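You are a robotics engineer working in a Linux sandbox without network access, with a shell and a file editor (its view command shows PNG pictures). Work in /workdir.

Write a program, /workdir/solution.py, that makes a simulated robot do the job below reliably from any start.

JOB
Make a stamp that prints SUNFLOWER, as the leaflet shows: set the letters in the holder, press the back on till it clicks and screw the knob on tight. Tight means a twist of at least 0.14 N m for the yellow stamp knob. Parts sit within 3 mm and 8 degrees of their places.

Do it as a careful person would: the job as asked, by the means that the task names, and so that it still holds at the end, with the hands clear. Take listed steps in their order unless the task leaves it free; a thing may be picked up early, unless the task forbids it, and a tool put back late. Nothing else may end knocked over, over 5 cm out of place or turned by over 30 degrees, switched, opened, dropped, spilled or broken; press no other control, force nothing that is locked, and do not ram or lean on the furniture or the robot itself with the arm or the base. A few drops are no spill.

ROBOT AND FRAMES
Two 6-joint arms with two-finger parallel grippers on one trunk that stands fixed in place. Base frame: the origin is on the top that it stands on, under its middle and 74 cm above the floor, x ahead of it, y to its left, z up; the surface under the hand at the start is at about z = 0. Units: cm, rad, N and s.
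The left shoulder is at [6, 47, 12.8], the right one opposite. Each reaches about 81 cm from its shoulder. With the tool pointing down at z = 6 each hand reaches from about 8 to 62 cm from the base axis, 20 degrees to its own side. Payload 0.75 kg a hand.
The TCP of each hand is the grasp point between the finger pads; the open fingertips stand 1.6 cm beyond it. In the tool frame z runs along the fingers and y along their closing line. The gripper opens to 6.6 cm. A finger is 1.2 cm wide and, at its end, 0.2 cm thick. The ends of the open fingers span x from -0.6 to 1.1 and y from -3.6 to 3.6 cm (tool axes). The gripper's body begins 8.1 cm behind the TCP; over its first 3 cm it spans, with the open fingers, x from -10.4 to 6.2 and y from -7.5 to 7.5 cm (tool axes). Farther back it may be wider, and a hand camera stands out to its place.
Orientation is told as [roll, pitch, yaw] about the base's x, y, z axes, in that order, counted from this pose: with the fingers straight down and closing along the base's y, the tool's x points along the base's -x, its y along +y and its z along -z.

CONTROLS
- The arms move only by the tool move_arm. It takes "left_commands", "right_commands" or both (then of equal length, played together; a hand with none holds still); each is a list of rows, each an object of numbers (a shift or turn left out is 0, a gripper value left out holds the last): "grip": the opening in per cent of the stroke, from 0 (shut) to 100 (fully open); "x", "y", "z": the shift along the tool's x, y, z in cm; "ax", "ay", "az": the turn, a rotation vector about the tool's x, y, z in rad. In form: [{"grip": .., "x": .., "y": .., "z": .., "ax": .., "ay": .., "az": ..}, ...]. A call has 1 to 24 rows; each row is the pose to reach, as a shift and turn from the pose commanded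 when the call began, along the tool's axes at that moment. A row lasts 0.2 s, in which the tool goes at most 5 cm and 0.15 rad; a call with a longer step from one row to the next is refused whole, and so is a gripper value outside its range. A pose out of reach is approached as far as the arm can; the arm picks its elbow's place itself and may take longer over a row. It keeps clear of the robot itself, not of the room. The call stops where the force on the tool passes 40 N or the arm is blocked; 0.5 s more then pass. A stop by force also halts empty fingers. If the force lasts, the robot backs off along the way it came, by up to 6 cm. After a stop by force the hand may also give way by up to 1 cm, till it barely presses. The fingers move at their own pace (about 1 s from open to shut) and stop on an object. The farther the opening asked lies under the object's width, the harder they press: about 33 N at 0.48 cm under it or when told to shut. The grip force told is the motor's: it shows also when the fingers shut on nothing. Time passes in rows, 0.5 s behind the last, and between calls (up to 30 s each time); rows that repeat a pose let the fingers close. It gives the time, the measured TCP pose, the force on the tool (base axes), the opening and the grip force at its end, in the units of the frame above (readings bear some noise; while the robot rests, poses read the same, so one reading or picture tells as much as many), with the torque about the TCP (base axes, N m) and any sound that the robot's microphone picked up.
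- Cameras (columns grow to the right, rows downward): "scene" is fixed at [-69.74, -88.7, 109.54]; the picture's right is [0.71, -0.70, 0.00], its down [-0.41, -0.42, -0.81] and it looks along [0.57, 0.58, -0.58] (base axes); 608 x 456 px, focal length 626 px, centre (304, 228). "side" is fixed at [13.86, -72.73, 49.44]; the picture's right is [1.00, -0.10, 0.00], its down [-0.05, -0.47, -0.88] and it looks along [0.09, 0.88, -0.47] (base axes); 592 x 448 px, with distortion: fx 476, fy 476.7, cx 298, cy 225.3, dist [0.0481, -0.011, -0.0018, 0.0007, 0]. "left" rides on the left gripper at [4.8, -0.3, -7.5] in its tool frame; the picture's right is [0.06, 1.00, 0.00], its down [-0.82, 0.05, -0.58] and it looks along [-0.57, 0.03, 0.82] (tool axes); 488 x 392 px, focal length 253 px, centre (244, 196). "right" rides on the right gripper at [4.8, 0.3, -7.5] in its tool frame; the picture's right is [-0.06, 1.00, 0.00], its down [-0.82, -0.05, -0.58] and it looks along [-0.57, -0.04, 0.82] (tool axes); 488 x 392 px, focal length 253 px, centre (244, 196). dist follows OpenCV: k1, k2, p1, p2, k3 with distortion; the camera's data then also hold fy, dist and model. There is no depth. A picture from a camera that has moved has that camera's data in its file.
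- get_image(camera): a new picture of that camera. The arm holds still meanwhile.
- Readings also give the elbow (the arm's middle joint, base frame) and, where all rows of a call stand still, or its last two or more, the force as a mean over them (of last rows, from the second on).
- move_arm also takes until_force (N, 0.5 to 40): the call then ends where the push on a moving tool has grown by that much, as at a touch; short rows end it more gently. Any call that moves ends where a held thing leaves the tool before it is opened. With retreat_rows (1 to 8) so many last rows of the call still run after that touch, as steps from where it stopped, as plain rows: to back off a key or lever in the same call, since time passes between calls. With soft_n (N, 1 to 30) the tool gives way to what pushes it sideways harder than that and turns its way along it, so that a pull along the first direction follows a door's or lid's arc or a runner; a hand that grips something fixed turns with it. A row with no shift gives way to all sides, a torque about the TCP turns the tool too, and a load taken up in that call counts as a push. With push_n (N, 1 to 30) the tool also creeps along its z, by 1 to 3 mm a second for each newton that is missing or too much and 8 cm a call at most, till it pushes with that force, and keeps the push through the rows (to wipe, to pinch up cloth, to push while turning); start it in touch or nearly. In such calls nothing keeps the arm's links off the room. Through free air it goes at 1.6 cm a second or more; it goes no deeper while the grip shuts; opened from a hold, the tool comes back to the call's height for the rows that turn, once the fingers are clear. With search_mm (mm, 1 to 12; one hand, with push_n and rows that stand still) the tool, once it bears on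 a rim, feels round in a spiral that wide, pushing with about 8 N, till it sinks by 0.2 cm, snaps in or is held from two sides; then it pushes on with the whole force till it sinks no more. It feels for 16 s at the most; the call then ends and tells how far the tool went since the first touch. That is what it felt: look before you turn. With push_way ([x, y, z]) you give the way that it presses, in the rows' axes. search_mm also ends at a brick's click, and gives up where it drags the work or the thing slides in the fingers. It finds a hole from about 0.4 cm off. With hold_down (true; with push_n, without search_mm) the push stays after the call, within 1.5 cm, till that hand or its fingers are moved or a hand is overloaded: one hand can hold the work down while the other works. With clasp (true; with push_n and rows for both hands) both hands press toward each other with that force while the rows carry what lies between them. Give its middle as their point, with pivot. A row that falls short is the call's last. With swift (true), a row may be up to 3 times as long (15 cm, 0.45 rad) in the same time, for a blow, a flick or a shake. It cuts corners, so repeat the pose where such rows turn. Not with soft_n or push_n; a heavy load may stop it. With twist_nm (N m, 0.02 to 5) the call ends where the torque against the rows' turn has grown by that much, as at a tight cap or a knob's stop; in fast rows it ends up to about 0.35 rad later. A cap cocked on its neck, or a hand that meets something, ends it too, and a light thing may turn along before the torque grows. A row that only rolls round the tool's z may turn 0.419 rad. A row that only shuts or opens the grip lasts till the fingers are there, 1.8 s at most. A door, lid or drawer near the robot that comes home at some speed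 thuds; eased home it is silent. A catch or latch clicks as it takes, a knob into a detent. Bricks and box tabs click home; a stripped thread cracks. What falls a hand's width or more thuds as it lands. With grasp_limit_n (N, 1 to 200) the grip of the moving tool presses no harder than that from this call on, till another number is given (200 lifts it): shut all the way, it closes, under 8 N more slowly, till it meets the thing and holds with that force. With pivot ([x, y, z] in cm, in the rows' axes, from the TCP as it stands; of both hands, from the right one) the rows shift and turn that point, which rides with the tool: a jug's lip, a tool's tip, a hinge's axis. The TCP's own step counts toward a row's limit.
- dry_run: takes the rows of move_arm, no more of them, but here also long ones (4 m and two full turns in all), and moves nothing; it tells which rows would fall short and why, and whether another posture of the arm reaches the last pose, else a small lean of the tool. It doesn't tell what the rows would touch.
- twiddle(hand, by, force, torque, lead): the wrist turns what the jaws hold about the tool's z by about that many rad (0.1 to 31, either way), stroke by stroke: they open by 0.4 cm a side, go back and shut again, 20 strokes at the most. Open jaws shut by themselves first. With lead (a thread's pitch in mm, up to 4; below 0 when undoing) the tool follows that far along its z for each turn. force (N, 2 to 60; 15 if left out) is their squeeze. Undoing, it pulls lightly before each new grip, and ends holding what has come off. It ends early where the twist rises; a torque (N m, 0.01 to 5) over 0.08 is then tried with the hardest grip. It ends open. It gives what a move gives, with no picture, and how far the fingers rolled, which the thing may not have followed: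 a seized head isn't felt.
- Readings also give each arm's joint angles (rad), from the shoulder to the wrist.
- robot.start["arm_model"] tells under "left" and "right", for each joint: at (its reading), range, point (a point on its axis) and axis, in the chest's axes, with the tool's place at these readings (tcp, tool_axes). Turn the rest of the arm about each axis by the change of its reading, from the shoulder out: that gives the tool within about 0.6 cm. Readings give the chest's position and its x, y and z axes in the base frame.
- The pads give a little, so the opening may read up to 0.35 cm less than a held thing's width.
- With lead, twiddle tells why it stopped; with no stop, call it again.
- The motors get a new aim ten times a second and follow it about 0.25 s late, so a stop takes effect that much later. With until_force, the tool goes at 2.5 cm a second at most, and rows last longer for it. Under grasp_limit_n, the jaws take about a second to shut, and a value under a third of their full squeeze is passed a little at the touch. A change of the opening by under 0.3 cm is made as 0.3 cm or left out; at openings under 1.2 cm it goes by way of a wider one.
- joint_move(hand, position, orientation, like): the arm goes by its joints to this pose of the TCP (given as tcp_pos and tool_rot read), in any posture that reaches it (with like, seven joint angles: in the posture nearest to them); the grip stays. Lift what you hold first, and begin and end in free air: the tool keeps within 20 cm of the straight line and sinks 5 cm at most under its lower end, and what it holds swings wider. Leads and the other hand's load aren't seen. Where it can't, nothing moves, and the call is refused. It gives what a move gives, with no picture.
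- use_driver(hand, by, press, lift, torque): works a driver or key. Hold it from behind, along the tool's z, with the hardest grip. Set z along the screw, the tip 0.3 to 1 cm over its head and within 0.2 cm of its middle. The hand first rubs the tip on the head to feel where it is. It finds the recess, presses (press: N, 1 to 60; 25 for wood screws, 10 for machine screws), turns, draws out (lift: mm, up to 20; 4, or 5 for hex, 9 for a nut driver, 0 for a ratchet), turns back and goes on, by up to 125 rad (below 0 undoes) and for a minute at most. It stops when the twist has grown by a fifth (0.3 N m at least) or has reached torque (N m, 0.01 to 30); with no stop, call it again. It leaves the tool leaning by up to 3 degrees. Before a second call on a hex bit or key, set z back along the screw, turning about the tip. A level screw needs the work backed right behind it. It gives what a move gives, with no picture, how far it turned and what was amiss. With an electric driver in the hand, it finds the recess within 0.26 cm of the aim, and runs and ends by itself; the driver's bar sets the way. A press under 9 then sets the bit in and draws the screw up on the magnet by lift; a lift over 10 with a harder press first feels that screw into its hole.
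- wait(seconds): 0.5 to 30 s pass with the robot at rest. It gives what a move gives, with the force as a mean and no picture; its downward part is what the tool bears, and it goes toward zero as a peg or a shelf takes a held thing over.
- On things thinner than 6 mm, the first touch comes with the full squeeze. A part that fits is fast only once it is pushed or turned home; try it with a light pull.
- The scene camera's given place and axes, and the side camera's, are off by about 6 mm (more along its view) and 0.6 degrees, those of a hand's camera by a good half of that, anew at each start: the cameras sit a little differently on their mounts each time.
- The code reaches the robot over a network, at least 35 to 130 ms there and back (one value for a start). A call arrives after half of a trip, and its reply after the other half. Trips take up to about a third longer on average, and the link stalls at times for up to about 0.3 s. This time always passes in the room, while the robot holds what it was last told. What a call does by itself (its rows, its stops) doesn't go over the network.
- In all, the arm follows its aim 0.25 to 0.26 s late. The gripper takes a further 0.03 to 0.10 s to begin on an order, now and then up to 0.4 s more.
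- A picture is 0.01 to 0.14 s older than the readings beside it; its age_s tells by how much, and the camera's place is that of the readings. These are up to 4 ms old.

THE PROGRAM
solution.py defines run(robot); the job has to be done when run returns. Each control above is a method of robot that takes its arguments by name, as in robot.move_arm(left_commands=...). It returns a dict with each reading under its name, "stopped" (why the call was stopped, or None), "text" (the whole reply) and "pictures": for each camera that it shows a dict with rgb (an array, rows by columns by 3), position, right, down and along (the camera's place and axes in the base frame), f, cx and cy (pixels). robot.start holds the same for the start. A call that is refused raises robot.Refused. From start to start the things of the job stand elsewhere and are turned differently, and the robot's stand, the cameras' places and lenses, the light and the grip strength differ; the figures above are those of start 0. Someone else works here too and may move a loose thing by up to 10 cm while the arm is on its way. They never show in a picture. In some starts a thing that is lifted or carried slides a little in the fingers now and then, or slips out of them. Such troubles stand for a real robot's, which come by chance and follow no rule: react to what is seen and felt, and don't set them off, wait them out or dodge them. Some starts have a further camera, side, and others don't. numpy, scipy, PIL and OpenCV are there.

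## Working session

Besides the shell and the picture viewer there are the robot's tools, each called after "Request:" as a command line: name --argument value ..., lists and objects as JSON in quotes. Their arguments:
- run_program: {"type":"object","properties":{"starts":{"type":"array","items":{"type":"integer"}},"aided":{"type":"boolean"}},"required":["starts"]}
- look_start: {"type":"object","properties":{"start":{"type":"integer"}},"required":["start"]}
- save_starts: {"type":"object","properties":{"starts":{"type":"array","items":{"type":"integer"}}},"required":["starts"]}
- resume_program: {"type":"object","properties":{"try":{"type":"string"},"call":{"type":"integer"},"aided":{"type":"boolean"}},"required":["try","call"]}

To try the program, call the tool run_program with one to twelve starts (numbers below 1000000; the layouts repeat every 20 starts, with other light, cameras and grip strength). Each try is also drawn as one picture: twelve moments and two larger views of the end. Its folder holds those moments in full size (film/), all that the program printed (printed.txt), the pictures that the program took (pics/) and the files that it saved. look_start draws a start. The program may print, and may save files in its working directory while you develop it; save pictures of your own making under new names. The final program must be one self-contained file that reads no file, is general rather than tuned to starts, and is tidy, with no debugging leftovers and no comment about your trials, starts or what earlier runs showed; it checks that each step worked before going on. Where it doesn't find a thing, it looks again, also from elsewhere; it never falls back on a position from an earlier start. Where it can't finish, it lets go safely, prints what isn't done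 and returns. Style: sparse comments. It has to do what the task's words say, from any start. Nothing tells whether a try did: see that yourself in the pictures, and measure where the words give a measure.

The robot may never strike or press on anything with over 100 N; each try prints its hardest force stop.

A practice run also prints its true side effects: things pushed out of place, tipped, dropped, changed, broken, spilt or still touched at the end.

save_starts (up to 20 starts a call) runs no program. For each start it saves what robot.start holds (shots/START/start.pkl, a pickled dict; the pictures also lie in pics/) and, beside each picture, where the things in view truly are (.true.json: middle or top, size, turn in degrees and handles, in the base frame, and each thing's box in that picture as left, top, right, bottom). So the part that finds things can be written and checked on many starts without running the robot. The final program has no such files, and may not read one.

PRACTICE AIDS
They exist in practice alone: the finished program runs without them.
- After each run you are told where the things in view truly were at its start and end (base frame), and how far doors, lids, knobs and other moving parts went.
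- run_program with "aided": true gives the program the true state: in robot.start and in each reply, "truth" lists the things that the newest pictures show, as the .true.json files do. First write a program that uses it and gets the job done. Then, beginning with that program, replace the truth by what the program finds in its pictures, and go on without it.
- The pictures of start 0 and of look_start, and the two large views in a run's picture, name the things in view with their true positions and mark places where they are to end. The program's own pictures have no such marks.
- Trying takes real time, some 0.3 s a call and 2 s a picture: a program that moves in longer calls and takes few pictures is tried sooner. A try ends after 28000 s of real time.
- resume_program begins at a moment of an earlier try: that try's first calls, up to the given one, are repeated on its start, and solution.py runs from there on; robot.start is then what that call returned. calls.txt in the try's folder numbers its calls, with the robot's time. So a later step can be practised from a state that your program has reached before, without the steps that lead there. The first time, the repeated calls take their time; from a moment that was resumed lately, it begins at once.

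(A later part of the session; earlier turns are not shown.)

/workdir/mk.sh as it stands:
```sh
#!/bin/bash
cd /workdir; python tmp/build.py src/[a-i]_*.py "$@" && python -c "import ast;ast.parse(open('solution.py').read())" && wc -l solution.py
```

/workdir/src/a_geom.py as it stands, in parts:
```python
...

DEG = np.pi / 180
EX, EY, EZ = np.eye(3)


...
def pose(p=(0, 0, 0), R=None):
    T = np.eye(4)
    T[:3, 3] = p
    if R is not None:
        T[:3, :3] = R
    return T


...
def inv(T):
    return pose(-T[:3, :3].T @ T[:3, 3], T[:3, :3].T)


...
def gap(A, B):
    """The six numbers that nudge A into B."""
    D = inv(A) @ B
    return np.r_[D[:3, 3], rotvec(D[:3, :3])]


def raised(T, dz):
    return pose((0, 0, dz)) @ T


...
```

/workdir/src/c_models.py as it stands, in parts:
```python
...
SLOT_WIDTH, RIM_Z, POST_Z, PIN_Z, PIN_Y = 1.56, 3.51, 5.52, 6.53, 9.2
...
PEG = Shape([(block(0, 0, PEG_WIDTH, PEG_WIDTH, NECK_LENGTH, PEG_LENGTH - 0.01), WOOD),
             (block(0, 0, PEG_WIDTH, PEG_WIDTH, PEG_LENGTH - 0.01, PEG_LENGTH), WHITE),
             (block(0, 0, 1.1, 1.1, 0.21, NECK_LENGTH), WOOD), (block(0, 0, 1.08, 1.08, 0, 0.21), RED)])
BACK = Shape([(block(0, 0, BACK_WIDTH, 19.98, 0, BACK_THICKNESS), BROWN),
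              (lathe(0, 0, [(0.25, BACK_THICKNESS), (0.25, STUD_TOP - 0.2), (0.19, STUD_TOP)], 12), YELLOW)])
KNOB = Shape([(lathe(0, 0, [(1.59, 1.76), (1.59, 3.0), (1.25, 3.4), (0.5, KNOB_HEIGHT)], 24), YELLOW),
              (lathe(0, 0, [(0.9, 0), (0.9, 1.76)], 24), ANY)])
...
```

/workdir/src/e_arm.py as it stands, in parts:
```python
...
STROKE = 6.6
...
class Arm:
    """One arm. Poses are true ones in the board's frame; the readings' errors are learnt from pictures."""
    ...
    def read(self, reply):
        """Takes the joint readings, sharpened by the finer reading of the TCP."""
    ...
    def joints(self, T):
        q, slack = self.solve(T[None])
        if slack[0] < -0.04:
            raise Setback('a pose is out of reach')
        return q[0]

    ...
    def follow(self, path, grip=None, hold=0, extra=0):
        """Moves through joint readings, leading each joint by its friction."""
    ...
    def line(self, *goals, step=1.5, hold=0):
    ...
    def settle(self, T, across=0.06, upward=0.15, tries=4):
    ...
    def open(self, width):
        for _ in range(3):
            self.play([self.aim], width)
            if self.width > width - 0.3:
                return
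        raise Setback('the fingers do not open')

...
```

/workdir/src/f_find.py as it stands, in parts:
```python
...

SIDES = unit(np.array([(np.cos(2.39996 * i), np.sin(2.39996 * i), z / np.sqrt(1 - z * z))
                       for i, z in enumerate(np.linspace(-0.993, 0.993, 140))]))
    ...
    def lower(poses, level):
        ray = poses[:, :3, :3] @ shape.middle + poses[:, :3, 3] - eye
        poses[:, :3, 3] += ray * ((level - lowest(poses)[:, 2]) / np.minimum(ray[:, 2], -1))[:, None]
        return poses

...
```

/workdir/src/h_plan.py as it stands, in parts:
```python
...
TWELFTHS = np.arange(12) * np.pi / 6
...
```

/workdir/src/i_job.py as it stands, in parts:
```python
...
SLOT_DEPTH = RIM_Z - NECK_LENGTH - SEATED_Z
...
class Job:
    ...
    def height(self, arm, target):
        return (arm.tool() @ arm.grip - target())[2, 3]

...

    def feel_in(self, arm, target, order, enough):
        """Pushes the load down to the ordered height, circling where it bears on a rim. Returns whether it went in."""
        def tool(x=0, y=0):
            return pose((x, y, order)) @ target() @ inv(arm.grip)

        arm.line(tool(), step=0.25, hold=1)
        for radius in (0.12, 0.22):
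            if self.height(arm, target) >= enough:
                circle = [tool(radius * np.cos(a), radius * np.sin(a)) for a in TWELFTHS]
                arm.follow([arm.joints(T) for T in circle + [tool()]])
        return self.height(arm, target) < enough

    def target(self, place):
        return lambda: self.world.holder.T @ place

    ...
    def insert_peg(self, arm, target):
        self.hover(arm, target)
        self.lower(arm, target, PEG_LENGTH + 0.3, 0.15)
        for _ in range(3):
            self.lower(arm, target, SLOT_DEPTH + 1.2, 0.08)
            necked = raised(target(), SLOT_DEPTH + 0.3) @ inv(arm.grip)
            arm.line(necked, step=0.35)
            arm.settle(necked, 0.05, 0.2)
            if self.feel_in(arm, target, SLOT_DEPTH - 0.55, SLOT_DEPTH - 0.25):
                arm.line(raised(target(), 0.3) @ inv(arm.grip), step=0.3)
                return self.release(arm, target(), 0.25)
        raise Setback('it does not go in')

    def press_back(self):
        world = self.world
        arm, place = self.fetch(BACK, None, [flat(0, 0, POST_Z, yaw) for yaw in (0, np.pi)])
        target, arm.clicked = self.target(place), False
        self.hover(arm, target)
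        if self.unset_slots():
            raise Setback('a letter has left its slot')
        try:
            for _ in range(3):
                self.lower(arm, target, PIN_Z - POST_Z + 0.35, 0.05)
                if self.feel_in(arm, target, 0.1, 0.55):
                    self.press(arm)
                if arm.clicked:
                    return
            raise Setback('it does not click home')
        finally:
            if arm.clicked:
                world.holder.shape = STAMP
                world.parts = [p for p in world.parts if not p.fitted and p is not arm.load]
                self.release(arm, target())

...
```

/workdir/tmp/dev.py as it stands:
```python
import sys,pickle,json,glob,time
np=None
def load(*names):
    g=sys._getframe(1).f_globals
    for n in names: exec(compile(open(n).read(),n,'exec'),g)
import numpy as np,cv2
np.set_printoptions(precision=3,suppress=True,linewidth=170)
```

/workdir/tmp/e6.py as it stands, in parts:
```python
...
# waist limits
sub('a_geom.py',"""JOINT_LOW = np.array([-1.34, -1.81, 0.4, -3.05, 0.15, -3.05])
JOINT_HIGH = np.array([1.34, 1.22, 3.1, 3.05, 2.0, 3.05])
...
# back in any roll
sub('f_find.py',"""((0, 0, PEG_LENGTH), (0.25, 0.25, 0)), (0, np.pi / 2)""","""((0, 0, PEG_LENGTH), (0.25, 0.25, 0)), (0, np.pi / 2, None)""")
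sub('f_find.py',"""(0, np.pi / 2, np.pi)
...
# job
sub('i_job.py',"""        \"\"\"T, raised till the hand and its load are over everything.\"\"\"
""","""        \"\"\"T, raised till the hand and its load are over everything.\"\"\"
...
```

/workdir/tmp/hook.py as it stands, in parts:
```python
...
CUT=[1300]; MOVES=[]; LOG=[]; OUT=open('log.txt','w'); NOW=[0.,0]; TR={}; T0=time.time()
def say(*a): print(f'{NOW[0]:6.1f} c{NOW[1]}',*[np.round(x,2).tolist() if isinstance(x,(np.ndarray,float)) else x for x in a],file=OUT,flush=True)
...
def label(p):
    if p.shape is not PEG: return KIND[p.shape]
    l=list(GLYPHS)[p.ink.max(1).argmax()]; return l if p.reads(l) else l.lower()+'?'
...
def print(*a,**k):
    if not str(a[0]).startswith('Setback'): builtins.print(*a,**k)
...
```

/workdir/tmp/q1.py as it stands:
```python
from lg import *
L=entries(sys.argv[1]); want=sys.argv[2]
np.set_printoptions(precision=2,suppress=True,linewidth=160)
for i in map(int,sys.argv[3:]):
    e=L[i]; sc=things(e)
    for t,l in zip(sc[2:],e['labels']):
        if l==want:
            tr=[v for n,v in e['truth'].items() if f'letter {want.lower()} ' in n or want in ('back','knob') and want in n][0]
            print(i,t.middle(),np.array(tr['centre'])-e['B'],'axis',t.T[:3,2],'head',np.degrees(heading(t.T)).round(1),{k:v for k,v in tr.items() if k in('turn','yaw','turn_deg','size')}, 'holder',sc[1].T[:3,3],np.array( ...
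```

View /workdir/tmp/a.png

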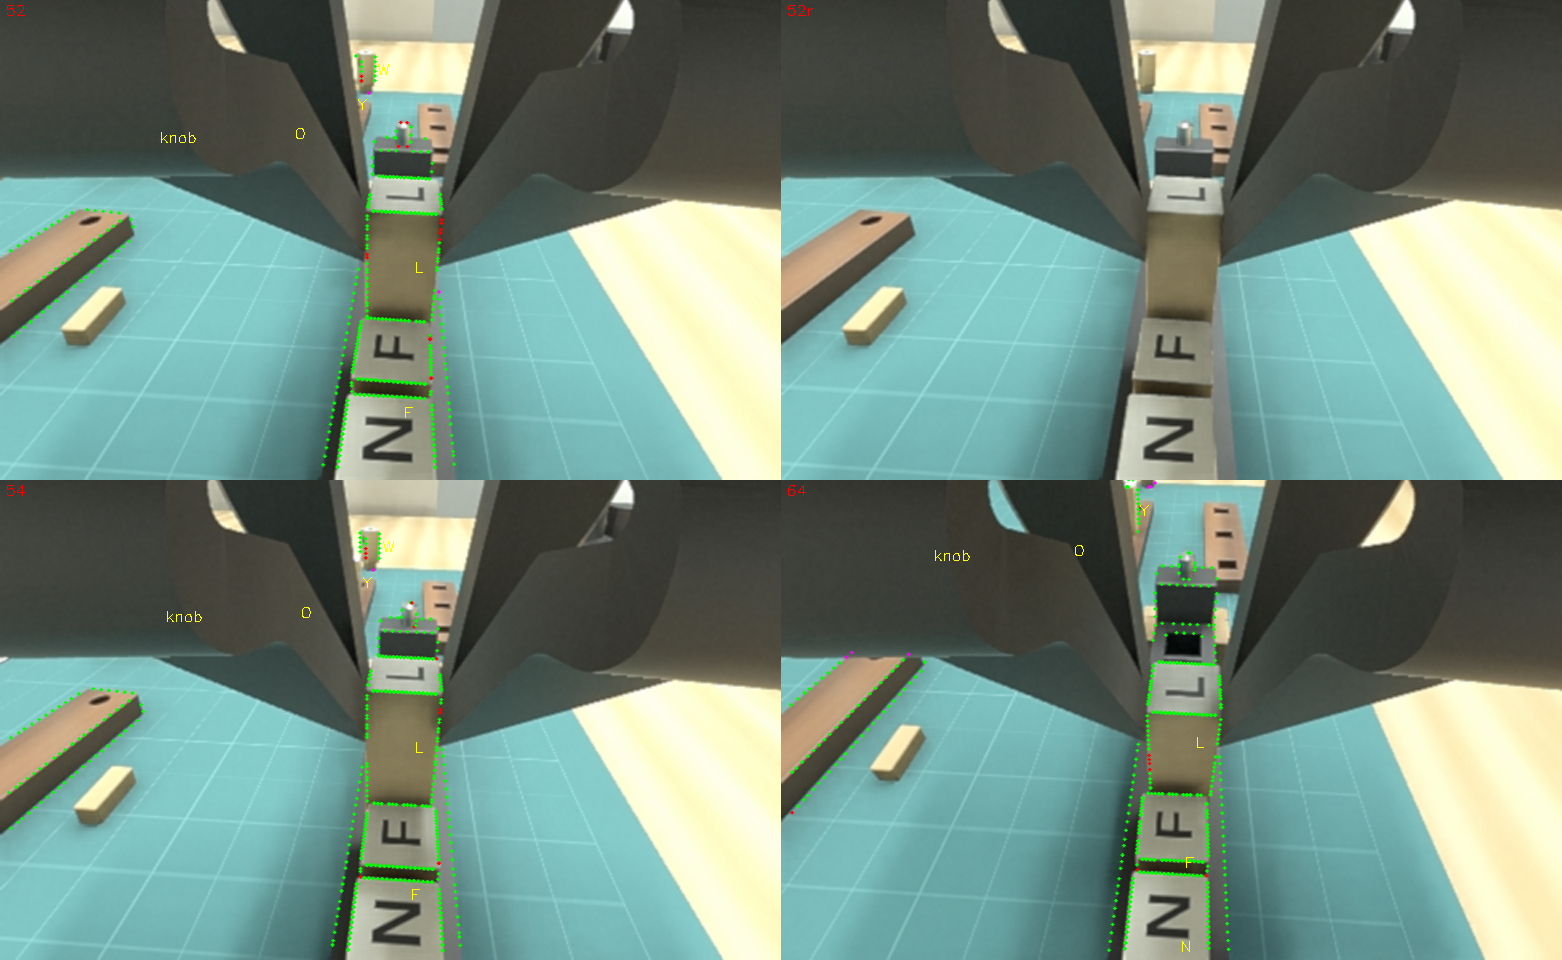

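```bash
cd /workdir; cat > tmp/ins.py <<'E'
import sys,glob,re
for f in sorted(sum((glob.glob(f'/workdir/runs/{a}*/log.txt') for a in sys.argv[1:]),[])):
    out=[];b=None
    for l in open(f):
        p=l.split()
        if p[2]=='before': b=int(p[1][1:]); v0=eval(l[l.index('['):l.index(']')+1])
        if p[2]=='felt':
            v=eval(l[l.index('['):l.index(']')+1]); n=int(p[1][1:])-b
            out.append(f'{n}' if n==1 else f'{n}({v0[0]},{v0[1]}->{v[0]},{v[1]},{v[2]})')
    print(f.split('/')[-2],*out)
E
python tmp/ins.py 024 023
```

```text
023_start24 1 1 1 1 1 1 1 3(-0.3,0.1->-0.1,0.5,11.1) 1 1
023_start25 1 1 1 1 1 1 1 1 1 1
023_start33 1 1 2(-0.1,-0.0->0.2,-0.0,11.4) 1 1 1 1 2(0.5,0.5->0.3,0.0,10.0) 1
023_start34 1 1 1 1 2(-0.0,0.4->0.3,-0.8,9.4) 3(-0.5,0.0->0.2,-0.4,13.5) 1 1 1 1 1
024_start21 1 3(0.1,-0.3->1.4,-2.8,13.7) 3(-0.5,-0.0->0.3,-2.0,13.8) 1 1 3(1.0,0.2->-0.2,-1.1,8.2) 1 1 1 1 1 1
024_start22 1 1 1 1 1 1 3(0.0,0.3->0.6,0.1,11.7) 3(-1.9,0.6->1.3,1.1,14.0) 3(0.3,0.1->-0.9,0.0,9.6) 1 2(-0.2,0.0->0.5,-0.3,10.5) 1
024_start26 1 1 1 3(1.2,-0.7->1.6,-0.7,12.7) 1 2(0.4,0.3->-0.1,-0.4,10.7) 1 1 1 1 1
024_start28 3(-0.2,0.0->0.7,-0.5,8.0) 1 1 1 3(-0.2,-0.5->0.6,-2.1,13.5) 1 2(-0.1,-0.5->-0.4,-1.0,9.7) 1 1 2(1.2,-1.6->1.0,-0.1,8.0) 1
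024_start29 1 1 1 2(0.6,-0.5->1.0,0.0,10.8) 1 1 1 1 1 1
024_start30 1 1 1 2(-0.0,0.6->0.2,-0.8,8.7) 1 3(0.3,0.1->-0.7,-0.9,8.2) 2(0.6,-0.9->0.1,-0.4,10.2) 1 2(0.2,0.3->-0.7,-0.6,8.8) 1
024_start35 1 1 1 1 1 1 1 1 1 1
024_start39 1 1 1 3(0.2,-0.3->-0.3,-1.7,9.1) 3(-0.0,0.4->1.1,-2.7,13.2) 3(0.5,-0.2->0.6,-2.6,13.5) 3(0.6,0.4->1.8,-2.8,13.2) 3(1.2,-0.4->-0.8,-1.0,8.2) 1 3(-1.8,-2.3->-0.1,-0.8,13.0) 1 1 1 1
```

```bash
cd /workdir; cat > tmp/e7.py <<'E'
import sys; sys.path.insert(0,'tmp'); from sub import sub
sub('i_job.py','''    def feel_in(self, arm, target, order, enough):
        """Pushes the load down to the ordered height, circling where it bears on a rim. Returns whether it went in."""
        def tool(x=0, y=0):
            return pose((x, y, order)) @ target() @ inv(arm.grip)

        arm.line(tool(), step=0.25, hold=1)
        for radius in (0.12, 0.22):
            if self.height(arm, target) >= enough:
                circle = [tool(radius * np.cos(a), radius * np.sin(a)) for a in TWELFTHS]
                arm.follow([arm.joints(T) for T in circle + [tool()]])
        return self.height(arm, target) < enough
''','''    def feel_in(self, arm, target, rim, depth):
        """Dips the load past the height of a rim, at points on a spiral till it goes in. Returns whether it did."""
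        first = self.world.rng.uniform(0, 2 * np.pi)
        for k in range(8):
            radius, angle = 0.05 * np.sqrt(k), first + GOLDEN_ANGLE * k
            T = pose((radius * np.cos(angle), radius * np.sin(angle), rim)) @ target() @ inv(arm.grip)
            arm.line(raised(T, 0.3), step=0.35)
            arm.settle(raised(T, 0.3), 0.05, 0.2)
            arm.line(raised(T, -depth), step=0.25, hold=1)
            if self.height(arm, target) < rim - depth / 2:
                return True
        return False
''')
sub('i_job.py','''            necked = raised(target(), SLOT_DEPTH + 0.3) @ inv(arm.grip)
            arm.line(necked, step=0.35)
            arm.settle(necked, 0.05, 0.2)
            if self.feel_in(arm, target, SLOT_DEPTH - 0.55, SLOT_DEPTH - 0.25):
''','''            if self.feel_in(arm, target, SLOT_DEPTH, 0.55):
''')
sub('i_job.py','''                self.lower(arm, target, PIN_Z - POST_Z + 0.35, 0.05)
                if self.feel_in(arm, target, 0.1, 0.55):
''','''                self.lower(arm, target, PIN_Z - POST_Z + 0.35, 0.1)
                if self.feel_in(arm, target, PIN_Z - POST_Z, 0.9):
''')
sub('a_geom.py','''DEG = np.pi / 180
''','''DEG = np.pi / 180
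GOLDEN_ANGLE = np.pi * (3 - np.sqrt(5))
''')
sub('f_find.py','''np.cos(2.39996 * i), np.sin(2.39996 * i)''','''np.cos(GOLDEN_ANGLE * i), np.sin(GOLDEN_ANGLE * i)''')
E
python tmp/e7.py
cat > tmp/drop.py <<'E'

CUT[0]=2600
DROP=dict(rng=None,left=None,load=None,done=Counter(),chance={PEG:0.35,BACK:1.0,KNOB:0.8})
_play=Arm.play
def play(self,poses,grip=None,**o):
    D=DROP
    if D['rng'] is None: D['rng']=np.random.default_rng(int(abs(self.robot.start['left_tcp_pos'][0]*1e4+self.robot.start['pictures']['left']['rgb'].sum())))
    if self.load is not D['load'] and self.load is not None:
        D['load']=self.load; name=label(self.load)
        D['left']=D['rng'].integers(2,42) if not D['done'][name] and D['rng'].random()<D['chance'][self.load.shape] else None
        D['done'][name]+=1
    if self.load is None or D['left'] is None or grip is not None or o: return _play(self,poses,grip,**o)
    if D['left']>=len(poses):
        D['left']-=len(poses); return _play(self,poses,grip,**o)
    k=D['left']; D['left']=None; poses=poses[:k+3]
    rows=[dict(zip(('x','y','z','ax','ay','az'),gap(self.aim,T).tolist())) for T in poses]
    rows[k]['grip']=float(min(100*(self.width+0.9)/STROKE,100))
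    self.read(self.robot.move_arm(**{self.side+'_commands':rows})); self.aim=poses[-1]; self.synced=False
    say('DROP',label(self.load),(self.tool()@self.grip)[:3,3])
    return 'DROP '+label(self.load)
Arm.play=play
E
./mk.sh tmp/hook.py tmp/drop.py
```

```text
2032 solution.py
```

Request:
run_program --starts '[41,42,45,51,52,56,57,58]' --aided true

```text
start 41: the program ran to its end; ended at 759 s after 406 calls; force stops 0; side effects: letter l is still touched; picture: runs/025_start41/film.png
truly, at the start (base frame, cm): letter o peg middle [43.8, 3.4, 3.1], turned -107.0 degrees; letter f peg middle [38.4, 35.7, 3.1], turned 5.0 degrees; letter s peg middle [44.9, -16.6, 3.1], turned 125.0 degrees; letter w peg middle [37.5, -19.5, 3.1], turned 110.0 degrees; letter e peg middle [29.0, 17.1, 3.1], turned 127.0 degrees; letter r peg middle [21.6, 24.3, 3.1], turned 16.0 degrees; letter n peg middle [23.7, -21.1, 3.1], turned 0.0 degrees; letter l peg middle [28.9, -12.5, 3.1], turned 105.0 degrees; letter u peg middle [22.5, -5.7, 3.1], turned 59.0 degrees; stamp back middle [39.8, 14.8, 2.7], turned 87.0 degrees; yellow stamp knob middle [42.6, -10.1, 2.7], turned -76.0 degrees; letter holder middle [29.0, 3.0, 4.1], turned -90.0 degrees; letter a peg middle [33.5, 24.5, 3.3], turned -90.0 degrees; stamp board middle [36.5, 3.0, 1.4], turned -90.0 degrees; letter y peg middle [33.5, -18.5, 3.3], turned -90.0 degrees; letter d peg middle [26.5, 29.0, 3.3], turned -90.0 degrees
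truly, at the end (base frame, cm): letter o peg middle [43.8, 3.4, 3.1], turned -107.0 degrees; letter f peg middle [29.0, 4.8, 3.4], turned -90.0 degrees; letter s peg middle [29.0, 10.0, 3.4], turned -89.0 degrees; letter w peg middle [37.5, -19.5, 3.1], turned 110.0 degrees; letter e peg middle [29.0, 17.1, 3.1], turned 127.0 degrees; letter r peg middle [21.6, 24.3, 3.1], turned 16.0 degrees; letter n peg middle [29.0, 6.6, 3.4], turned 90.0 degrees; letter l peg middle [34.3, 8.9, 9.5], turned -62.0 degrees; letter u peg middle [29.0, 8.3, 3.4], turned -90.0 degrees; stamp back middle [39.8, 14.8, 2.7], turned 87.0 degrees; yellow stamp knob middle [42.6, -10.1, 2.7], turned -76.0 degrees; letter holder middle [29.0, 3.0, 4.1], turned -90.0 degrees; stamp board middle [36.5, 3.0, 1.4], turned -90.0 degrees; letter a peg middle [33.5, 24.5, 3.3], turned -90.0 degrees; letter d peg middle [26.5, 29.0, 3.3], turned -90.0 degrees; stamp leaflet middle [63.3, 3.0, 13.3], turned -90.0 degrees
Not done: the letter L is not set, the letter O is not set, the letter W is not set, the letter E is not set, the letter R is not set; the steps after that were left out.
Not done: the hands could not be drawn back.
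t759 real1236 cpu289 looks138 ['120:DROP U', '304:DROP F', '465:DROP L', '502:the place to put it down is ', '504:there is no place to put it ', '508:there is no place to put it ', '512:there is no place to put it ', '515:there is no place to put it ', '519:there is no place to put it ', '523:there is no place to put it ', '527:there is no place to put it ', '531:there is no place to put it ']

start 42: the program ran to its end; ended at 861 s after 505 calls; force stops 0; side effects: none; picture: runs/025_start42/film.png
truly, at the start (base frame, cm): letter o peg middle [35.8, 8.5, 3.1], turned -19.0 degrees; letter f peg middle [36.1, 35.7, 3.1], turned 36.0 degrees; letter s peg middle [36.8, -14.5, 3.1], turned -105.0 degrees; letter w peg middle [32.0, -29.1, 3.1], turned 56.0 degrees; letter e peg middle [30.3, 22.6, 3.1], turned 65.0 degrees; letter r peg middle [18.8, 19.8, 2.2], turned -45.0 degrees; letter n peg middle [30.3, -23.1, 3.1], turned -76.0 degrees; letter l peg middle [25.3, 12.5, 3.1], turned 163.0 degrees; letter u peg middle [23.8, -10.3, 3.1], turned 151.0 degrees; stamp back middle [44.5, -5.4, 2.0], turned 100.0 degrees; yellow stamp knob middle [46.0, 13.7, 2.7], turned -13.0 degrees; letter a peg middle [33.5, 24.5, 3.3], turned -90.0 degrees; letter holder middle [29.0, 3.0, 4.1], turned -90.0 degrees; stamp board middle [36.5, 3.0, 1.4], turned -90.0 degrees; letter d peg middle [26.5, 29.0, 3.3], turned -90.0 degrees; letter y peg middle [33.5, -18.5, 3.3], turned -90.0 degrees
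truly, at the end (base frame, cm): letter o peg middle [29.0, 1.3, 3.4], turned -90.0 degrees; letter f peg middle [32.0, 9.6, 1.7], turned -111.0 degrees; letter s peg middle [29.0, 10.0, 3.4], turned -90.0 degrees; letter w peg middle [29.0, -0.5, 3.4], turned -91.0 degrees; letter e peg middle [29.0, -2.2, 3.4], turned -90.0 degrees; letter r peg middle [29.0, -4.0, 3.4], turned -91.0 degrees; letter n peg middle [29.0, 6.5, 3.4], turned -90.0 degrees; letter l peg middle [29.0, 3.0, 3.4], turned -90.0 degrees; letter u peg middle [29.0, 8.2, 3.4], turned -90.0 degrees; stamp back middle [44.5, -5.4, 2.0], turned 100.0 degrees; yellow stamp knob middle [46.0, 13.7, 2.7], turned -13.0 degrees; letter d peg middle [26.5, 29.0, 3.3], turned -90.0 degrees; letter a peg middle [33.5, 24.5, 3.3], turned -90.0 degrees; letter y peg middle [33.5, -18.5, 3.3], turned -90.0 degrees
Not done: the letter F is not set; the steps after that were left out.
t861 real1173 cpu122 looks145 ['30:DROP S', '314:DROP F', '352:no way was found to grip and', '358:no way was found to grip and', '420:DROP O', '514:DROP W', '667:DROP E', '801:no way was found to grip and', '806:no way was found to grip and', '811:no way was found to grip and', '816:no way was found to grip and', '821:no way was found to grip and']

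start 45: the program ran to its end; ended at 2610 s after 1146 calls; force stops 0; side effects: none; picture: runs/025_start45/film.png
truly, at the start (base frame, cm): letter o peg middle [30.7, 8.5, 3.1], turned 119.0 degrees; letter f peg middle [28.5, 29.0, 3.3], turned -90.0 degrees; letter s peg middle [28.9, -7.9, 3.1], turned 146.0 degrees; letter w peg middle [33.0, -30.0, 3.1], turned -59.0 degrees; letter e peg middle [11.2, 9.6, 0.8], turned 81.0 degrees; letter r peg middle [18.4, 1.8, 3.1], turned 35.0 degrees; letter n peg middle [13.5, -16.4, 0.8], turned -49.0 degrees; letter l peg middle [12.7, -5.8, 2.2], turned 38.0 degrees; letter u peg middle [16.1, -5.2, 3.1], turned -144.0 degrees; stamp back middle [36.5, 23.5, 2.0], turned 65.0 degrees; yellow stamp knob middle [42.9, -3.6, 2.7], turned -99.0 degrees; letter a peg middle [28.5, 24.5, 3.3], turned -90.0 degrees; letter holder middle [24.0, 3.0, 4.1], turned -90.0 degrees; letter y peg middle [28.5, -18.5, 3.3], turned -90.0 degrees; stamp board middle [31.5, 3.0, 1.4], turned -90.0 degrees; letter d peg middle [21.5, 29.0, 3.3], turned -90.0 degrees
truly, at the end (base frame, cm): letter o peg middle [24.0, 1.2, 3.4], turned -90.0 degrees; letter f peg middle [24.0, 4.7, 3.4], turned -90.0 degrees; letter s peg middle [24.0, 10.0, 3.4], turned 90.0 degrees; letter w peg middle [24.0, -0.5, 3.4], turned -90.0 degrees; letter e peg middle [24.0, -2.3, 3.4], turned -90.0 degrees; letter r peg middle [24.0, -4.0, 3.4], turned -90.0 degrees; letter n peg middle [24.0, 6.5, 3.4], turned 90.0 degrees; letter l peg middle [24.0, 3.0, 3.4], turned -90.0 degrees; letter u peg middle [24.1, 8.2, 4.2], turned -90.0 degrees; stamp back middle [36.5, 23.5, 2.0], turned 65.0 degrees; yellow stamp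 knob middle [42.9, -3.6, 2.7], turned -99.0 degrees; letter d peg middle [21.5, 29.0, 3.3], turned -90.0 degrees; letter a peg middle [28.5, 24.5, 3.3], turned -90.0 degrees; letter y peg middle [28.5, -18.5, 3.3], turned -90.0 degrees
CUT
t2610 real2914 cpu264 looks387 ['39:DROP S', '41:stopped in row 4 (right hand', '77:it is not where it was seen', '132:DROP U', '185:DROP N', '309:DROP F', '585:it was not found', '762:it was not found', '786:DROP L', '1124:DROP R', '1322:it was not found', '1450:it is not where it was seen']

start 51: the program ran to its end; ended at 622 s after 360 calls; force stops 0; side effects: stamp back is still touched; picture: runs/025_start51/film.png
truly, at the start (base frame, cm): letter o peg middle [47.0, 17.8, 3.1], turned -163.0 degrees; letter f peg middle [34.4, 37.0, 3.1], turned -172.0 degrees; letter s peg middle [37.6, 0.5, 3.1], turned -174.0 degrees; letter w peg middle [37.4, -29.8, 3.1], turned 112.0 degrees; letter e peg middle [30.7, 15.7, 3.1], turned -41.0 degrees; letter r peg middle [22.9, 25.7, 3.1], turned 47.0 degrees; letter n peg middle [19.2, -0.6, 2.2], turned -47.0 degrees; letter l peg middle [21.0, 9.6, 3.1], turned -166.0 degrees; letter u peg middle [28.9, -13.8, 3.1], turned -24.0 degrees; stamp back middle [37.5, 15.6, 2.0], turned 92.0 degrees; yellow stamp knob middle [45.6, 4.5, 2.7], turned 157.0 degrees; letter y peg middle [33.5, -18.5, 3.3], turned -90.0 degrees; letter a peg middle [33.5, 24.5, 3.3], turned -90.0 degrees; letter holder middle [29.0, 3.0, 4.1], turned -90.0 degrees; letter d peg middle [26.5, 29.0, 3.3], turned -90.0 degrees; stamp board middle [36.5, 3.0, 1.4], turned -90.0 degrees
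truly, at the end (base frame, cm): letter o peg middle [29.1, 1.3, 3.4], turned 90.0 degrees; letter f peg middle [29.0, 4.7, 3.4], turned -90.0 degrees; letter s peg middle [29.0, 10.0, 3.4], turned 90.0 degrees; letter w peg middle [29.0, -0.5, 3.4], turned -90.0 degrees; letter e peg middle [29.0, -2.3, 3.4], turned -90.0 degrees; letter r peg middle [29.0, -4.1, 3.4], turned -90.0 degrees; letter n peg middle [29.0, 6.5, 3.4], turned -90.0 degrees; letter l peg middle [29.0, 3.0, 3.4], turned -90.0 degrees; letter u peg middle [29.0, 8.2, 3.4], turned -90.0 degrees; stamp back middle [29.2, 3.0, 10.5], turned 90.0 degrees; yellow stamp knob middle [45.6, 4.5, 2.7], turned 157.0 degrees; letter holder middle [29.0, 3.0, 4.1], turned -90.0 degrees; stamp board middle [36.5, 3.0, 1.4], turned -90.0 degrees; letter y peg middle [33.5, -18.5, 3.3], turned -90.0 degrees; letter a peg middle [33.5, 24.5, 3.3], turned -90.0 degrees; letter d peg middle [26.5, 29.0, 3.3], turned -90.0 degrees
Not done: the back is not on; the steps after that were left out.
Not done: the hands could not be drawn back.
t622 real938 cpu118 looks112 ['22:DROP S', '333:DROP O', '467:DROP E', '565:DROP back', '567:there is no place to put it ', '571:there is no place to put it ', '575:there is no place to put it ', '579:there is no place to put it ', '583:there is no place to put it ', '587:there is no place to put it ', '591:there is no place to put it ', '594:there is no place to put it ']

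start 52: the program ran to its end; ended at 846 s after 479 calls; force stops 0; side effects: none; picture: runs/025_start52/film.png
truly, at the start (base frame, cm): letter o peg middle [45.5, 13.9, 3.1], turned 107.0 degrees; letter f peg middle [37.8, 38.0, 3.1], turned -137.0 degrees; letter s peg middle [46.8, -17.2, 3.1], turned 78.0 degrees; letter w peg middle [36.2, -28.2, 3.1], turned -116.0 degrees; letter e peg middle [25.2, -2.2, 3.1], turned -180.0 degrees; letter r peg middle [22.5, 5.7, 3.1], turned -158.0 degrees; letter n peg middle [24.3, 16.6, 3.1], turned 10.0 degrees; letter l peg middle [19.1, -1.8, 2.2], turned 15.0 degrees; letter u peg middle [29.4, -15.8, 3.1], turned 34.0 degrees; stamp back middle [39.5, 7.0, 2.8], turned -90.0 degrees; yellow stamp knob middle [43.3, -9.1, 2.7], turned 67.0 degrees; letter holder middle [29.0, 3.0, 4.1], turned -90.0 degrees; letter y peg middle [33.5, -18.5, 3.3], turned -90.0 degrees; letter a peg middle [33.5, 24.5, 3.3], turned -90.0 degrees; stamp board middle [36.5, 3.0, 1.4], turned -90.0 degrees; letter d peg middle [26.5, 29.0, 3.3], turned -90.0 degrees
truly, at the end (base frame, cm): letter o peg middle [28.9, 1.3, 3.4], turned 90.0 degrees; letter f peg middle [29.0, 4.8, 3.4], turned -90.0 degrees; letter s peg middle [28.9, 10.0, 3.4], turned 91.0 degrees; letter w peg middle [29.0, -0.4, 3.4], turned -90.0 degrees; letter e peg middle [29.0, -2.2, 3.4], turned -89.0 degrees; letter r peg middle [28.9, -3.9, 3.4], turned -90.0 degrees; letter n peg middle [29.0, 6.5, 3.4], turned -90.0 degrees; letter l peg middle [29.0, 3.1, 3.4], turned -90.0 degrees; letter u peg middle [29.0, 8.3, 3.4], turned -90.0 degrees; stamp back middle [39.7, 7.1, 2.8], turned -90.0 degrees; yellow stamp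 knob middle [43.3, -9.1, 2.7], turned 67.0 degrees; letter d peg middle [26.5, 29.0, 3.3], turned -90.0 degrees; letter a peg middle [33.5, 24.5, 3.3], turned -90.0 degrees; letter y peg middle [33.5, -18.5, 3.3], turned -90.0 degrees
Not done: the back is not on; the steps after that were left out.
t846 real1203 cpu163 looks147 ['75:DROP U', '111:there is no room for the fin', '254:DROP F', '410:DROP W', '588:DROP E', '752:stopped in row 6 (left hand)', '768:no way was found to grip and', '777:no way was found to grip and', '785:no way was found to grip and', '792:no way was found to grip and', '799:no way was found to grip and', '806:no way was found to grip and']

start 56: the program ran to its end; ended at 1311 s after 674 calls; force stops 0; side effects: none; picture: runs/025_start56/film.png
truly, at the start (base frame, cm): letter o peg middle [44.4, -0.5, 3.1], turned -107.0 degrees; letter f peg middle [34.8, 36.4, 3.1], turned -98.0 degrees; letter s peg middle [43.8, -18.5, 3.1], turned -2.0 degrees; letter w peg middle [36.9, -30.0, 3.1], turned 21.0 degrees; letter e peg middle [29.5, 27.5, 3.1], turned -115.0 degrees; letter r peg middle [24.2, 2.1, 3.1], turned -71.0 degrees; letter n peg middle [24.3, -7.4, 3.1], turned 168.0 degrees; letter l peg middle [26.6, -11.1, 3.1], turned -106.0 degrees; letter u peg middle [18.7, -20.7, 2.2], turned 19.0 degrees; stamp back middle [37.1, -3.4, 2.0], turned -72.0 degrees; yellow stamp knob middle [46.0, 4.5, 2.7], turned 49.0 degrees; letter y peg middle [33.5, -18.5, 3.3], turned -90.0 degrees; letter a peg middle [33.5, 24.5, 3.3], turned -90.0 degrees; letter holder middle [29.0, 3.0, 4.1], turned -90.0 degrees; letter d peg middle [26.5, 29.0, 3.3], turned -90.0 degrees; stamp board middle [36.5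, 3.0, 1.4], turned -90.0 degrees
truly, at the end (base frame, cm): letter o peg middle [29.0, 1.3, 3.4], turned -91.0 degrees; letter f peg middle [32.4, 2.4, 1.7], turned 124.0 degrees; letter s peg middle [29.0, 10.0, 3.4], turned 90.0 degrees; letter w peg middle [29.0, -0.4, 3.4], turned -90.0 degrees; letter e peg middle [29.0, -2.2, 3.4], turned -90.0 degrees; letter r peg middle [29.0, -4.0, 3.4], turned -90.0 degrees; letter n peg middle [29.0, 6.5, 3.4], turned 90.0 degrees; letter l peg middle [29.0, 3.1, 3.4], turned -90.0 degrees; letter u peg middle [29.0, 8.3, 3.4], turned -90.0 degrees; stamp back middle [37.1, -3.4, 2.0], turned -72.0 degrees; yellow stamp knob middle [46.0, 4.5, 2.7], turned 49.0 degrees; letter d peg middle [26.5, 29.0, 3.3], turned -90.0 degrees; letter a peg middle [33.5, 24.5, 3.3], turned -90.0 degrees; letter y peg middle [33.5, -18.5, 3.3], turned -90.0 degrees
Not done: the letter F is not set; the steps after that were left out.
t1310 real1648 cpu176 looks225 ['87:DROP U', '194:DROP F', '250:no way was found to grip and', '257:no way was found to grip and', '288:DROP L', '375:DROP O', '503:it was not found', '704:it was not found', '724:DROP W', '871:DROP E', '898:from close by the peg reads ', '982:DROP R']

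start 57: the program ran to its end; ended at 2608 s after 1159 calls; force stops 0; side effects: none; picture: runs/025_start57/film.png
truly, at the start (base frame, cm): letter o peg middle [44.0, 30.2, 3.1], turned 60.0 degrees; letter f peg middle [36.4, 35.9, 3.1], turned -16.0 degrees; letter s peg middle [48.7, 17.1, 3.1], turned -81.0 degrees; letter w peg middle [36.6, -17.9, 3.1], turned -147.0 degrees; letter e peg middle [25.2, 15.7, 3.1], turned -164.0 degrees; letter r peg middle [22.6, 36.5, 3.1], turned -19.0 degrees; letter n peg middle [17.5, 10.6, 2.2], turned -83.0 degrees; letter l peg middle [27.5, 0.2, 2.4], turned -90.0 degrees; letter u peg middle [18.6, 6.7, 2.2], turned 49.0 degrees; stamp back middle [39.5, 17.0, 2.8], turned -90.0 degrees; yellow stamp knob middle [34.4, 7.8, 2.7], turned -76.0 degrees; letter a peg middle [33.5, 34.5, 3.3], turned -90.0 degrees; letter d peg middle [26.5, 39.0, 3.3], turned -90.0 degrees; stamp board middle [36.5, 13.0, 1.4], turned -90.0 degrees; letter holder middle [29.0, 13.0, 4.1], turned -90.0 degrees; stamp leaflet middle [63.3, 13.0, 13.3], turned -90.0 degrees
truly, at the end (base frame, cm): letter o peg middle [29.2, 11.3, 3.5], turned -91.0 degrees; letter f peg middle [29.1, 14.8, 3.5], turned -90.0 degrees; letter s peg middle [29.2, 20.1, 3.5], turned -90.0 degrees; letter w peg middle [29.2, 9.6, 3.5], turned -90.0 degrees; letter e peg middle [29.1, 7.8, 3.5], turned -90.0 degrees; letter r peg middle [29.2, 6.1, 3.5], turned -90.0 degrees; letter n peg middle [29.1, 16.6, 3.5], turned -90.0 degrees; letter l peg middle [29.1, 13.1, 3.5], turned -90.0 degrees; letter u peg middle [29.2, 18.3, 3.5], turned -90.0 degrees; stamp back middle [31.5, 13.3, 6.3], turned -79.0 degrees; yellow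 stamp knob middle [34.4, 7.8, 2.7], turned -76.0 degrees; letter d peg middle [26.5, 39.0, 3.3], turned -90.0 degrees; letter a peg middle [33.5, 34.5, 3.3], turned -90.0 degrees; letter holder middle [29.2, 13.1, 4.3], turned -90.0 degrees
CUT
t2608 real2897 cpu276 looks409 ['89:DROP U', '548:DROP R', '630:DROP back', '740:it was not found', '973:it was not found', '1140:it was not found', '1358:it was not found', '1566:it was not found', '1746:it was not found', '1951:it was not found', '2178:it was not found', '2370:it was not found']

start 58: the program ran to its end; ended at 916 s after 563 calls; force stops 0; side effects: none; picture: runs/025_start58/film.png
truly, at the start (base frame, cm): letter o peg middle [35.3, 12.4, 3.1], turned 4.0 degrees; letter f peg middle [35.8, 37.0, 3.1], turned -84.0 degrees; letter s peg middle [33.7, -1.3, 3.1], turned 116.0 degrees; letter w peg middle [37.5, -20.6, 3.1], turned -8.0 degrees; letter e peg middle [27.1, 16.2, 3.1], turned 21.0 degrees; letter r peg middle [23.5, 21.3, 3.1], turned -4.0 degrees; letter n peg middle [20.7, -15.6, 3.1], turned 116.0 degrees; letter l peg middle [16.7, -14.8, 2.2], turned -154.0 degrees; letter u peg middle [24.2, 1.4, 3.1], turned -123.0 degrees; stamp back middle [45.8, 20.4, 2.0], turned 87.0 degrees; yellow stamp knob middle [41.9, -1.9, 2.7], turned -42.0 degrees; letter y peg middle [33.5, -18.5, 3.3], turned -90.0 degrees; letter a peg middle [33.5, 24.5, 3.3], turned -90.0 degrees; letter holder middle [29.0, 3.0, 4.1], turned -90.0 degrees; letter d peg middle [26.5, 29.0, 3.3], turned -90.0 degrees; stamp board middle [36.5, 3.0, 1.4], turned -90.0 degrees
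truly, at the end (base frame, cm): letter o peg middle [29.0, 1.2, 3.4], turned -90.0 degrees; letter f peg middle [29.0, 4.7, 3.4], turned -90.0 degrees; letter s peg middle [29.0, 10.0, 3.4], turned 90.0 degrees; letter w peg middle [29.0, -0.6, 3.4], turned -90.0 degrees; letter e peg middle [29.0, -2.3, 3.4], turned -90.0 degrees; letter r peg middle [29.0, -4.0, 3.4], turned -90.0 degrees; letter n peg middle [29.0, 6.4, 3.4], turned -90.0 degrees; letter l peg middle [29.0, 2.9, 3.4], turned -90.0 degrees; letter u peg middle [29.0, 8.2, 3.4], turned -90.0 degrees; stamp back middle [29.0, 3.0, 6.6], turned 90.0 degrees; yellow stamp knob middle [29.0, 3.0, 8.5], turned 96.0 degrees; letter d peg middle [26.5, 29.0, 3.3], turned -90.0 degrees; letter a peg middle [33.5, 24.5, 3.3], turned -90.0 degrees; letter y peg middle [33.5, -18.5, 3.3], turned -90.0 degrees
t916 real1365 cpu119 looks149 ['135:DROP N', '537:DROP E', '691:DROP back']
```

```bash
cd /workdir; sh() { n=$(grep -n "$2" runs/025_start$1/log.txt | head -1 | cut -d: -f1); echo == $1; sed -n "$((n-$3)),$((n+$4))p" runs/025_start$1/log.txt | cut -c1-190; }; sh 41 "DROP L" 2 24; sh 51 "DROP back" 4 6; sh 52 "stopped in row" 5 12
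```

```text
== 41
 460.4 c262 look 68 r 0.4s 0.94/488 h0 mv [-0.2, 0.5, 0.5] knob:1.00/1 L*:0.95/l1 W:0.59/w1
 460.4 c262    picked 1.38 [-0.2, -0.0, -0.5, 0.3, -17.2, -1.1]
 465.0 c263 DROP L [-8.56, -5.1, 9.23]
 465.0 c263 SETBACK DROP L ['swing', 'follow', 'order', 'order']
 466.2 c264 >> set_letter 4
 466.2 c264 >> scan 8
 469.6 c267 look 69 r 0.6s 0.91/759 h129 mv [-0.5, -0.8, 0.0] E:0.98/e1 A:0.97/a0 O:0.86/o1 knob:0.98/1 back~:1.00/8 R:0.97/r1 F:1.00/f1
 469.6 c267 >> scan 8
 473.2 c269 look 70 r 0.6s 0.88/657 h113 mv [0.0, -0.1, -0.0] O:0.89/o1 Y:0.95/y1 W:0.74/w1 back~:0.93/8 N:0.68/n1 F:1.00/f1 +s?:0.00/l1
 473.2 c269 >> inspect s?
 483.2 c272 look 71 l 0.8s 0.87/582 h104 mv [0.1, -0.2, 0.1] Y:0.97/y1 W:0.75/w1 L:0.94/l1
 483.2 c272 PLAN L [-1.85, -6.84, 1.63] up-0.00 left pitch -15.1 cost 0.25 ('stop', [-2.9, 3.6, 1.6], np.float64(0.0)) 2.3s
 490.3 c275 look 72 l 0.3s 0.89/476 h100 mv [0.4, -0.2, 0.2] W:0.92/w1 back~:0.95/8 L:0.97/l1
 493.4 c277 look 73 l 0.4s 0.82/214 h261 mv [0.0, -0.2, -0.3] L:0.93/l1
 497.2 c280 look 74 l 0.3s 0.89/459 h114 mv [-0.2, 0.4, 0.4] back~:0.97/8 L*:0.94/l1
 497.2 c280    picked 1.38 [1.6, 0.0, 3.2, 0.8, -0.5, -3.1]
 497.2 c280 >> put_down
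 502.3 c282 look 75 l 0.8s 0.88/411 h109 mv [-0.2, 0.3, -0.3] O:0.88/o1 Y:0.89/y1 S:1.00/s1 back~:1.00/7 U:1.00/u1 L*:0.95/l1
 502.3 c282 SETBACK the place to put it down is not free ['set_letter', 'fetch', 'g', 'put_down']
 504.1 c284 look 76 l 0.8s 0.88/419 h111 mv [0.1, -0.1, 0.2] O:0.90/o1 Y:0.95/y1 S:1.00/s1 back~:1.00/7 U:1.00/u1 L*:0.93/l1
 504.1 c284 SETBACK there is no place to put it down ['run', 'make', 'recover', 'nearest_stop']
 507.9 c286 look 77 l 0.8s 0.87/413 h103 mv [-0.1, 0.0, -0.1] O:0.87/o1 Y:0.94/y1 S:1.00/s1 back~:1.00/7 U:1.00/u1 L*:0.93/l1
 507.9 c286 SETBACK there is no place to put it down ['run', 'make', 'recover', 'nearest_stop']
 511.5 c288 look 78 l 1.1s 0.85/400 h115 mv [0.0, 0.1, -0.0] O:0.87/o1 Y:0.94/y1 S:0.99/s1 back~:1.00/7 U:1.00/u1 L*:0.93/l1
 511.5 c288 SETBACK there is no place to put it down ['run', 'make', 'recover', 'nearest_stop']
 515.3 c290 look 79 l 0.8s 0.88/417 h113 mv [0.1, -0.0, -0.0] O:0.87/o1 Y:0.84/y1 S:0.99/s1 back~:1.00/7 N:1.00/n1 U:1.00/u1 L*:0.92/l1
 515.3 c290 SETBACK there is no place to put it down ['run', 'make', 'recover', 'nearest_stop']
== 51
 557.1 c324    lower [-0.7, -0.5, 13.7, -1.3, 1.1, 0.5] [1.5, -1.5, 1.0]
 557.1 c324    before [-0.7, -0.5, 13.7, -1.3, 1.1, 0.5] [1.5, -1.5, 1.0]
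 562.3 c327    felt [-0.3, -0.6, 1.8, -1.6, 0.7, -2.1] [0.0, 1.5, 10.7]
 563.5 c328    bear 8 [0.1, -0.1, 10.3, 0.28, 0.23, 0.01] [-7.46, -0.37, 7.58]
 564.7 c329 DROP back [-7.41, 0.06, 5.43]
 564.7 c329 SETBACK DROP back ['g', 'bear', 'order', 'order']
 567.3 c332 look 97 l 0.9s 0.90/419 h0 mv [-0.1, 0.1, -0.0] Y:0.92/y1 back~*:0.83/1
 567.3 c332 SETBACK there is no place to put it down ['run', 'make', 'recover', 'nearest_stop']
 571.2 c334 look 98 l 1.1s 0.92/399 h0 mv [0.2, 0.1, -0.1] Y:0.96/y1 back~*:0.87/1
 571.2 c334 SETBACK there is no place to put it down ['run', 'make', 'recover', 'nearest_stop']
 575.4 c336 look 99 l 0.6s 0.94/408 h0 mv [-0.1, 0.0, -0.1] Y:0.92/y1 back~*:0.87/1
== 52
 739.3 c440 look 131 l 0.5s 0.86/359 h84 mv [0.0, 0.1, -0.1] knob:0.99/1 Y:0.93/y1 R:0.99/r1 back~:1.00/3 W:1.00/w1 E:0.98/e1
 739.3 c440 >> press_back
 739.3 c440 PLAN back [3.19, 3.93, 2.6] up1.00 left pitch -14.51 cost 0 final 0.0s
 742.8 c443 look 132 l 0.6s 0.86/443 h98 mv [-0.1, -0.1, 0.4] knob:1.00/1 Y:0.97/y1 N:1.00/n1 L:0.99/l1 back~:0.94/3 U:1.00/u1 F:1.00/f1
 746.0 c445 look 133 l 1.0s 0.71/341 h8 mv [0.0, -0.3, -0.1] knob:0.93/1 Y:0.94/y1 back~:0.81/1
 751.6 c449    !! stopped in row 6 (left hand): the held thing left the tool; the commanded pose is now the measured one
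 751.6 c449 SETBACK stopped in row 6 (left hand): the held thing left the tool; the commanded pose is now the measured one ['line', 'follow', 'order', 'order']
 753.6 c451 >> press_back
 753.6 c451 >> scan 8
 756.9 c454 look 134 l 1.0s 0.82/715 h110 mv [-0.2, 0.2, 0.2] O:1.00/o1 knob:0.95/1 S:1.00/s1 R:0.98/r1 W:1.00/w1 E:1.00/e1 +back~:0.00/13
 756.9 c454 >> inspect back
 759.9 c456 look 135 l 0.8s 0.90/665 h125 mv [0.1, 0.1, -0.1] O:1.00/o1 Y:0.96/y1 S:1.00/s1 L:1.00/l1 R:1.00/r1 W:1.00/w1 E:1.00/e1 back~:0.91/12
 759.9 c456 >> inspect back
 767.6 c458 look 136 l 1.6s 0.87/564 h159 mv [-0.1, 0.2, -0.5] O:1.00/o1 Y:0.93/y1 S:1.00/s1 L:1.00/l1 R:1.00/r1 U:1.00/u1 F:1.00/f1 W:1.00/w1 E:1.00/e1 back~:0.92/12
 767.6 c458 SETBACK no way was found to grip and place it ['make', 'g', 'press_back', 'fetch']
 767.6 c458 >> press_back
 767.6 c458 >> inspect back
 777.2 c460 look 137 l 1.1s 0.90/400 h114 mv [0.7, -0.4, 1.0] O:1.00/o1 S:1.00/s1 N:1.00/n1 L:1.00/l1 U:1.00/u1 F:1.00/f1 W:1.00/w1 E:1.00/e1 back~:0.85/8
```

```bash
cd /workdir; python tmp/q1.py 025_start52 back 131 134 135 136 137;python tmp/q1.py 025_start41 back 69 72 75; python tmp/lg.py 025_start52 1.6 2 133 134 135 136
```

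```text
131 [3.19 3.93 2.6 ] [3.  4.  2.8] axis [-0.02 -0.01  1.  ] head 0.3 {'size': [20.0, 2.6, 2.1], 'yaw': -90.0} holder [-7.51  0.02  0.  ] [-7.5  0.1  4.1]
134 [3.16 5.08 1.94] [3.2 4.1 2.8] axis [ 0.01 -0.01 -1.  ] head -0.1 {'size': [20.0, 2.6, 2.1], 'yaw': -90.0} holder [-7.51  0.02  0.  ] [-7.5  0.1  4.1]
135 [3.18 4.88 1.89] [3.2 4.1 2.8] axis [-0.05 -0.01 -1.  ] head -0.1 {'size': [20.0, 2.6, 2.1], 'yaw': -90.0} holder [-7.51  0.03  0.  ] [-7.5  0.1  4.1]
136 [3.14 4.93 1.95] [3.2 4.1 2.8] axis [-0.09 -0.01 -1.  ] head -0.0 {'size': [20.0, 2.6, 2.1], 'yaw': -90.0} holder [-7.5   0.03  0.  ] [-7.5  0.1  4.1]
137 [3.1  4.4  2.09] [3.2 4.1 2.8] axis [-0.31  0.02 -0.95] head 0.2 {'size': [20.0, 2.6, 2.1], 'yaw': -90.0} holder [-7.51  0.03  0.  ] [-7.5  0.1  4.1]
69 [ 3.21 11.77  1.95] [ 3.3 11.8  2.7] axis [ 0.01 -0.08 -1.  ] head 177.0 {'size': [20.0, 2.6, 2.1], 'yaw': 87.0} holder [-7.5   0.03 -0.  ] [-7.5  0.   4.1]
72 [ 3.21 11.77  1.95] [ 3.3 11.8  2.7] axis [ 0.01 -0.08 -1.  ] head 177.0 {'size': [20.0, 2.6, 2.1], 'yaw': 87.0} holder [-7.47  0.05 -0.  ] [-7.5  0.   4.1]
75 [ 3.29 11.78  1.95] [ 3.3 11.8  2.7] axis [-0.   -0.08 -1.  ] head 177.0 {'size': [20.0, 2.6, 2.1], 'yaw': 87.0} holder [-7.49  0.02 -0.  ] [-7.5  0.   4.1]
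```

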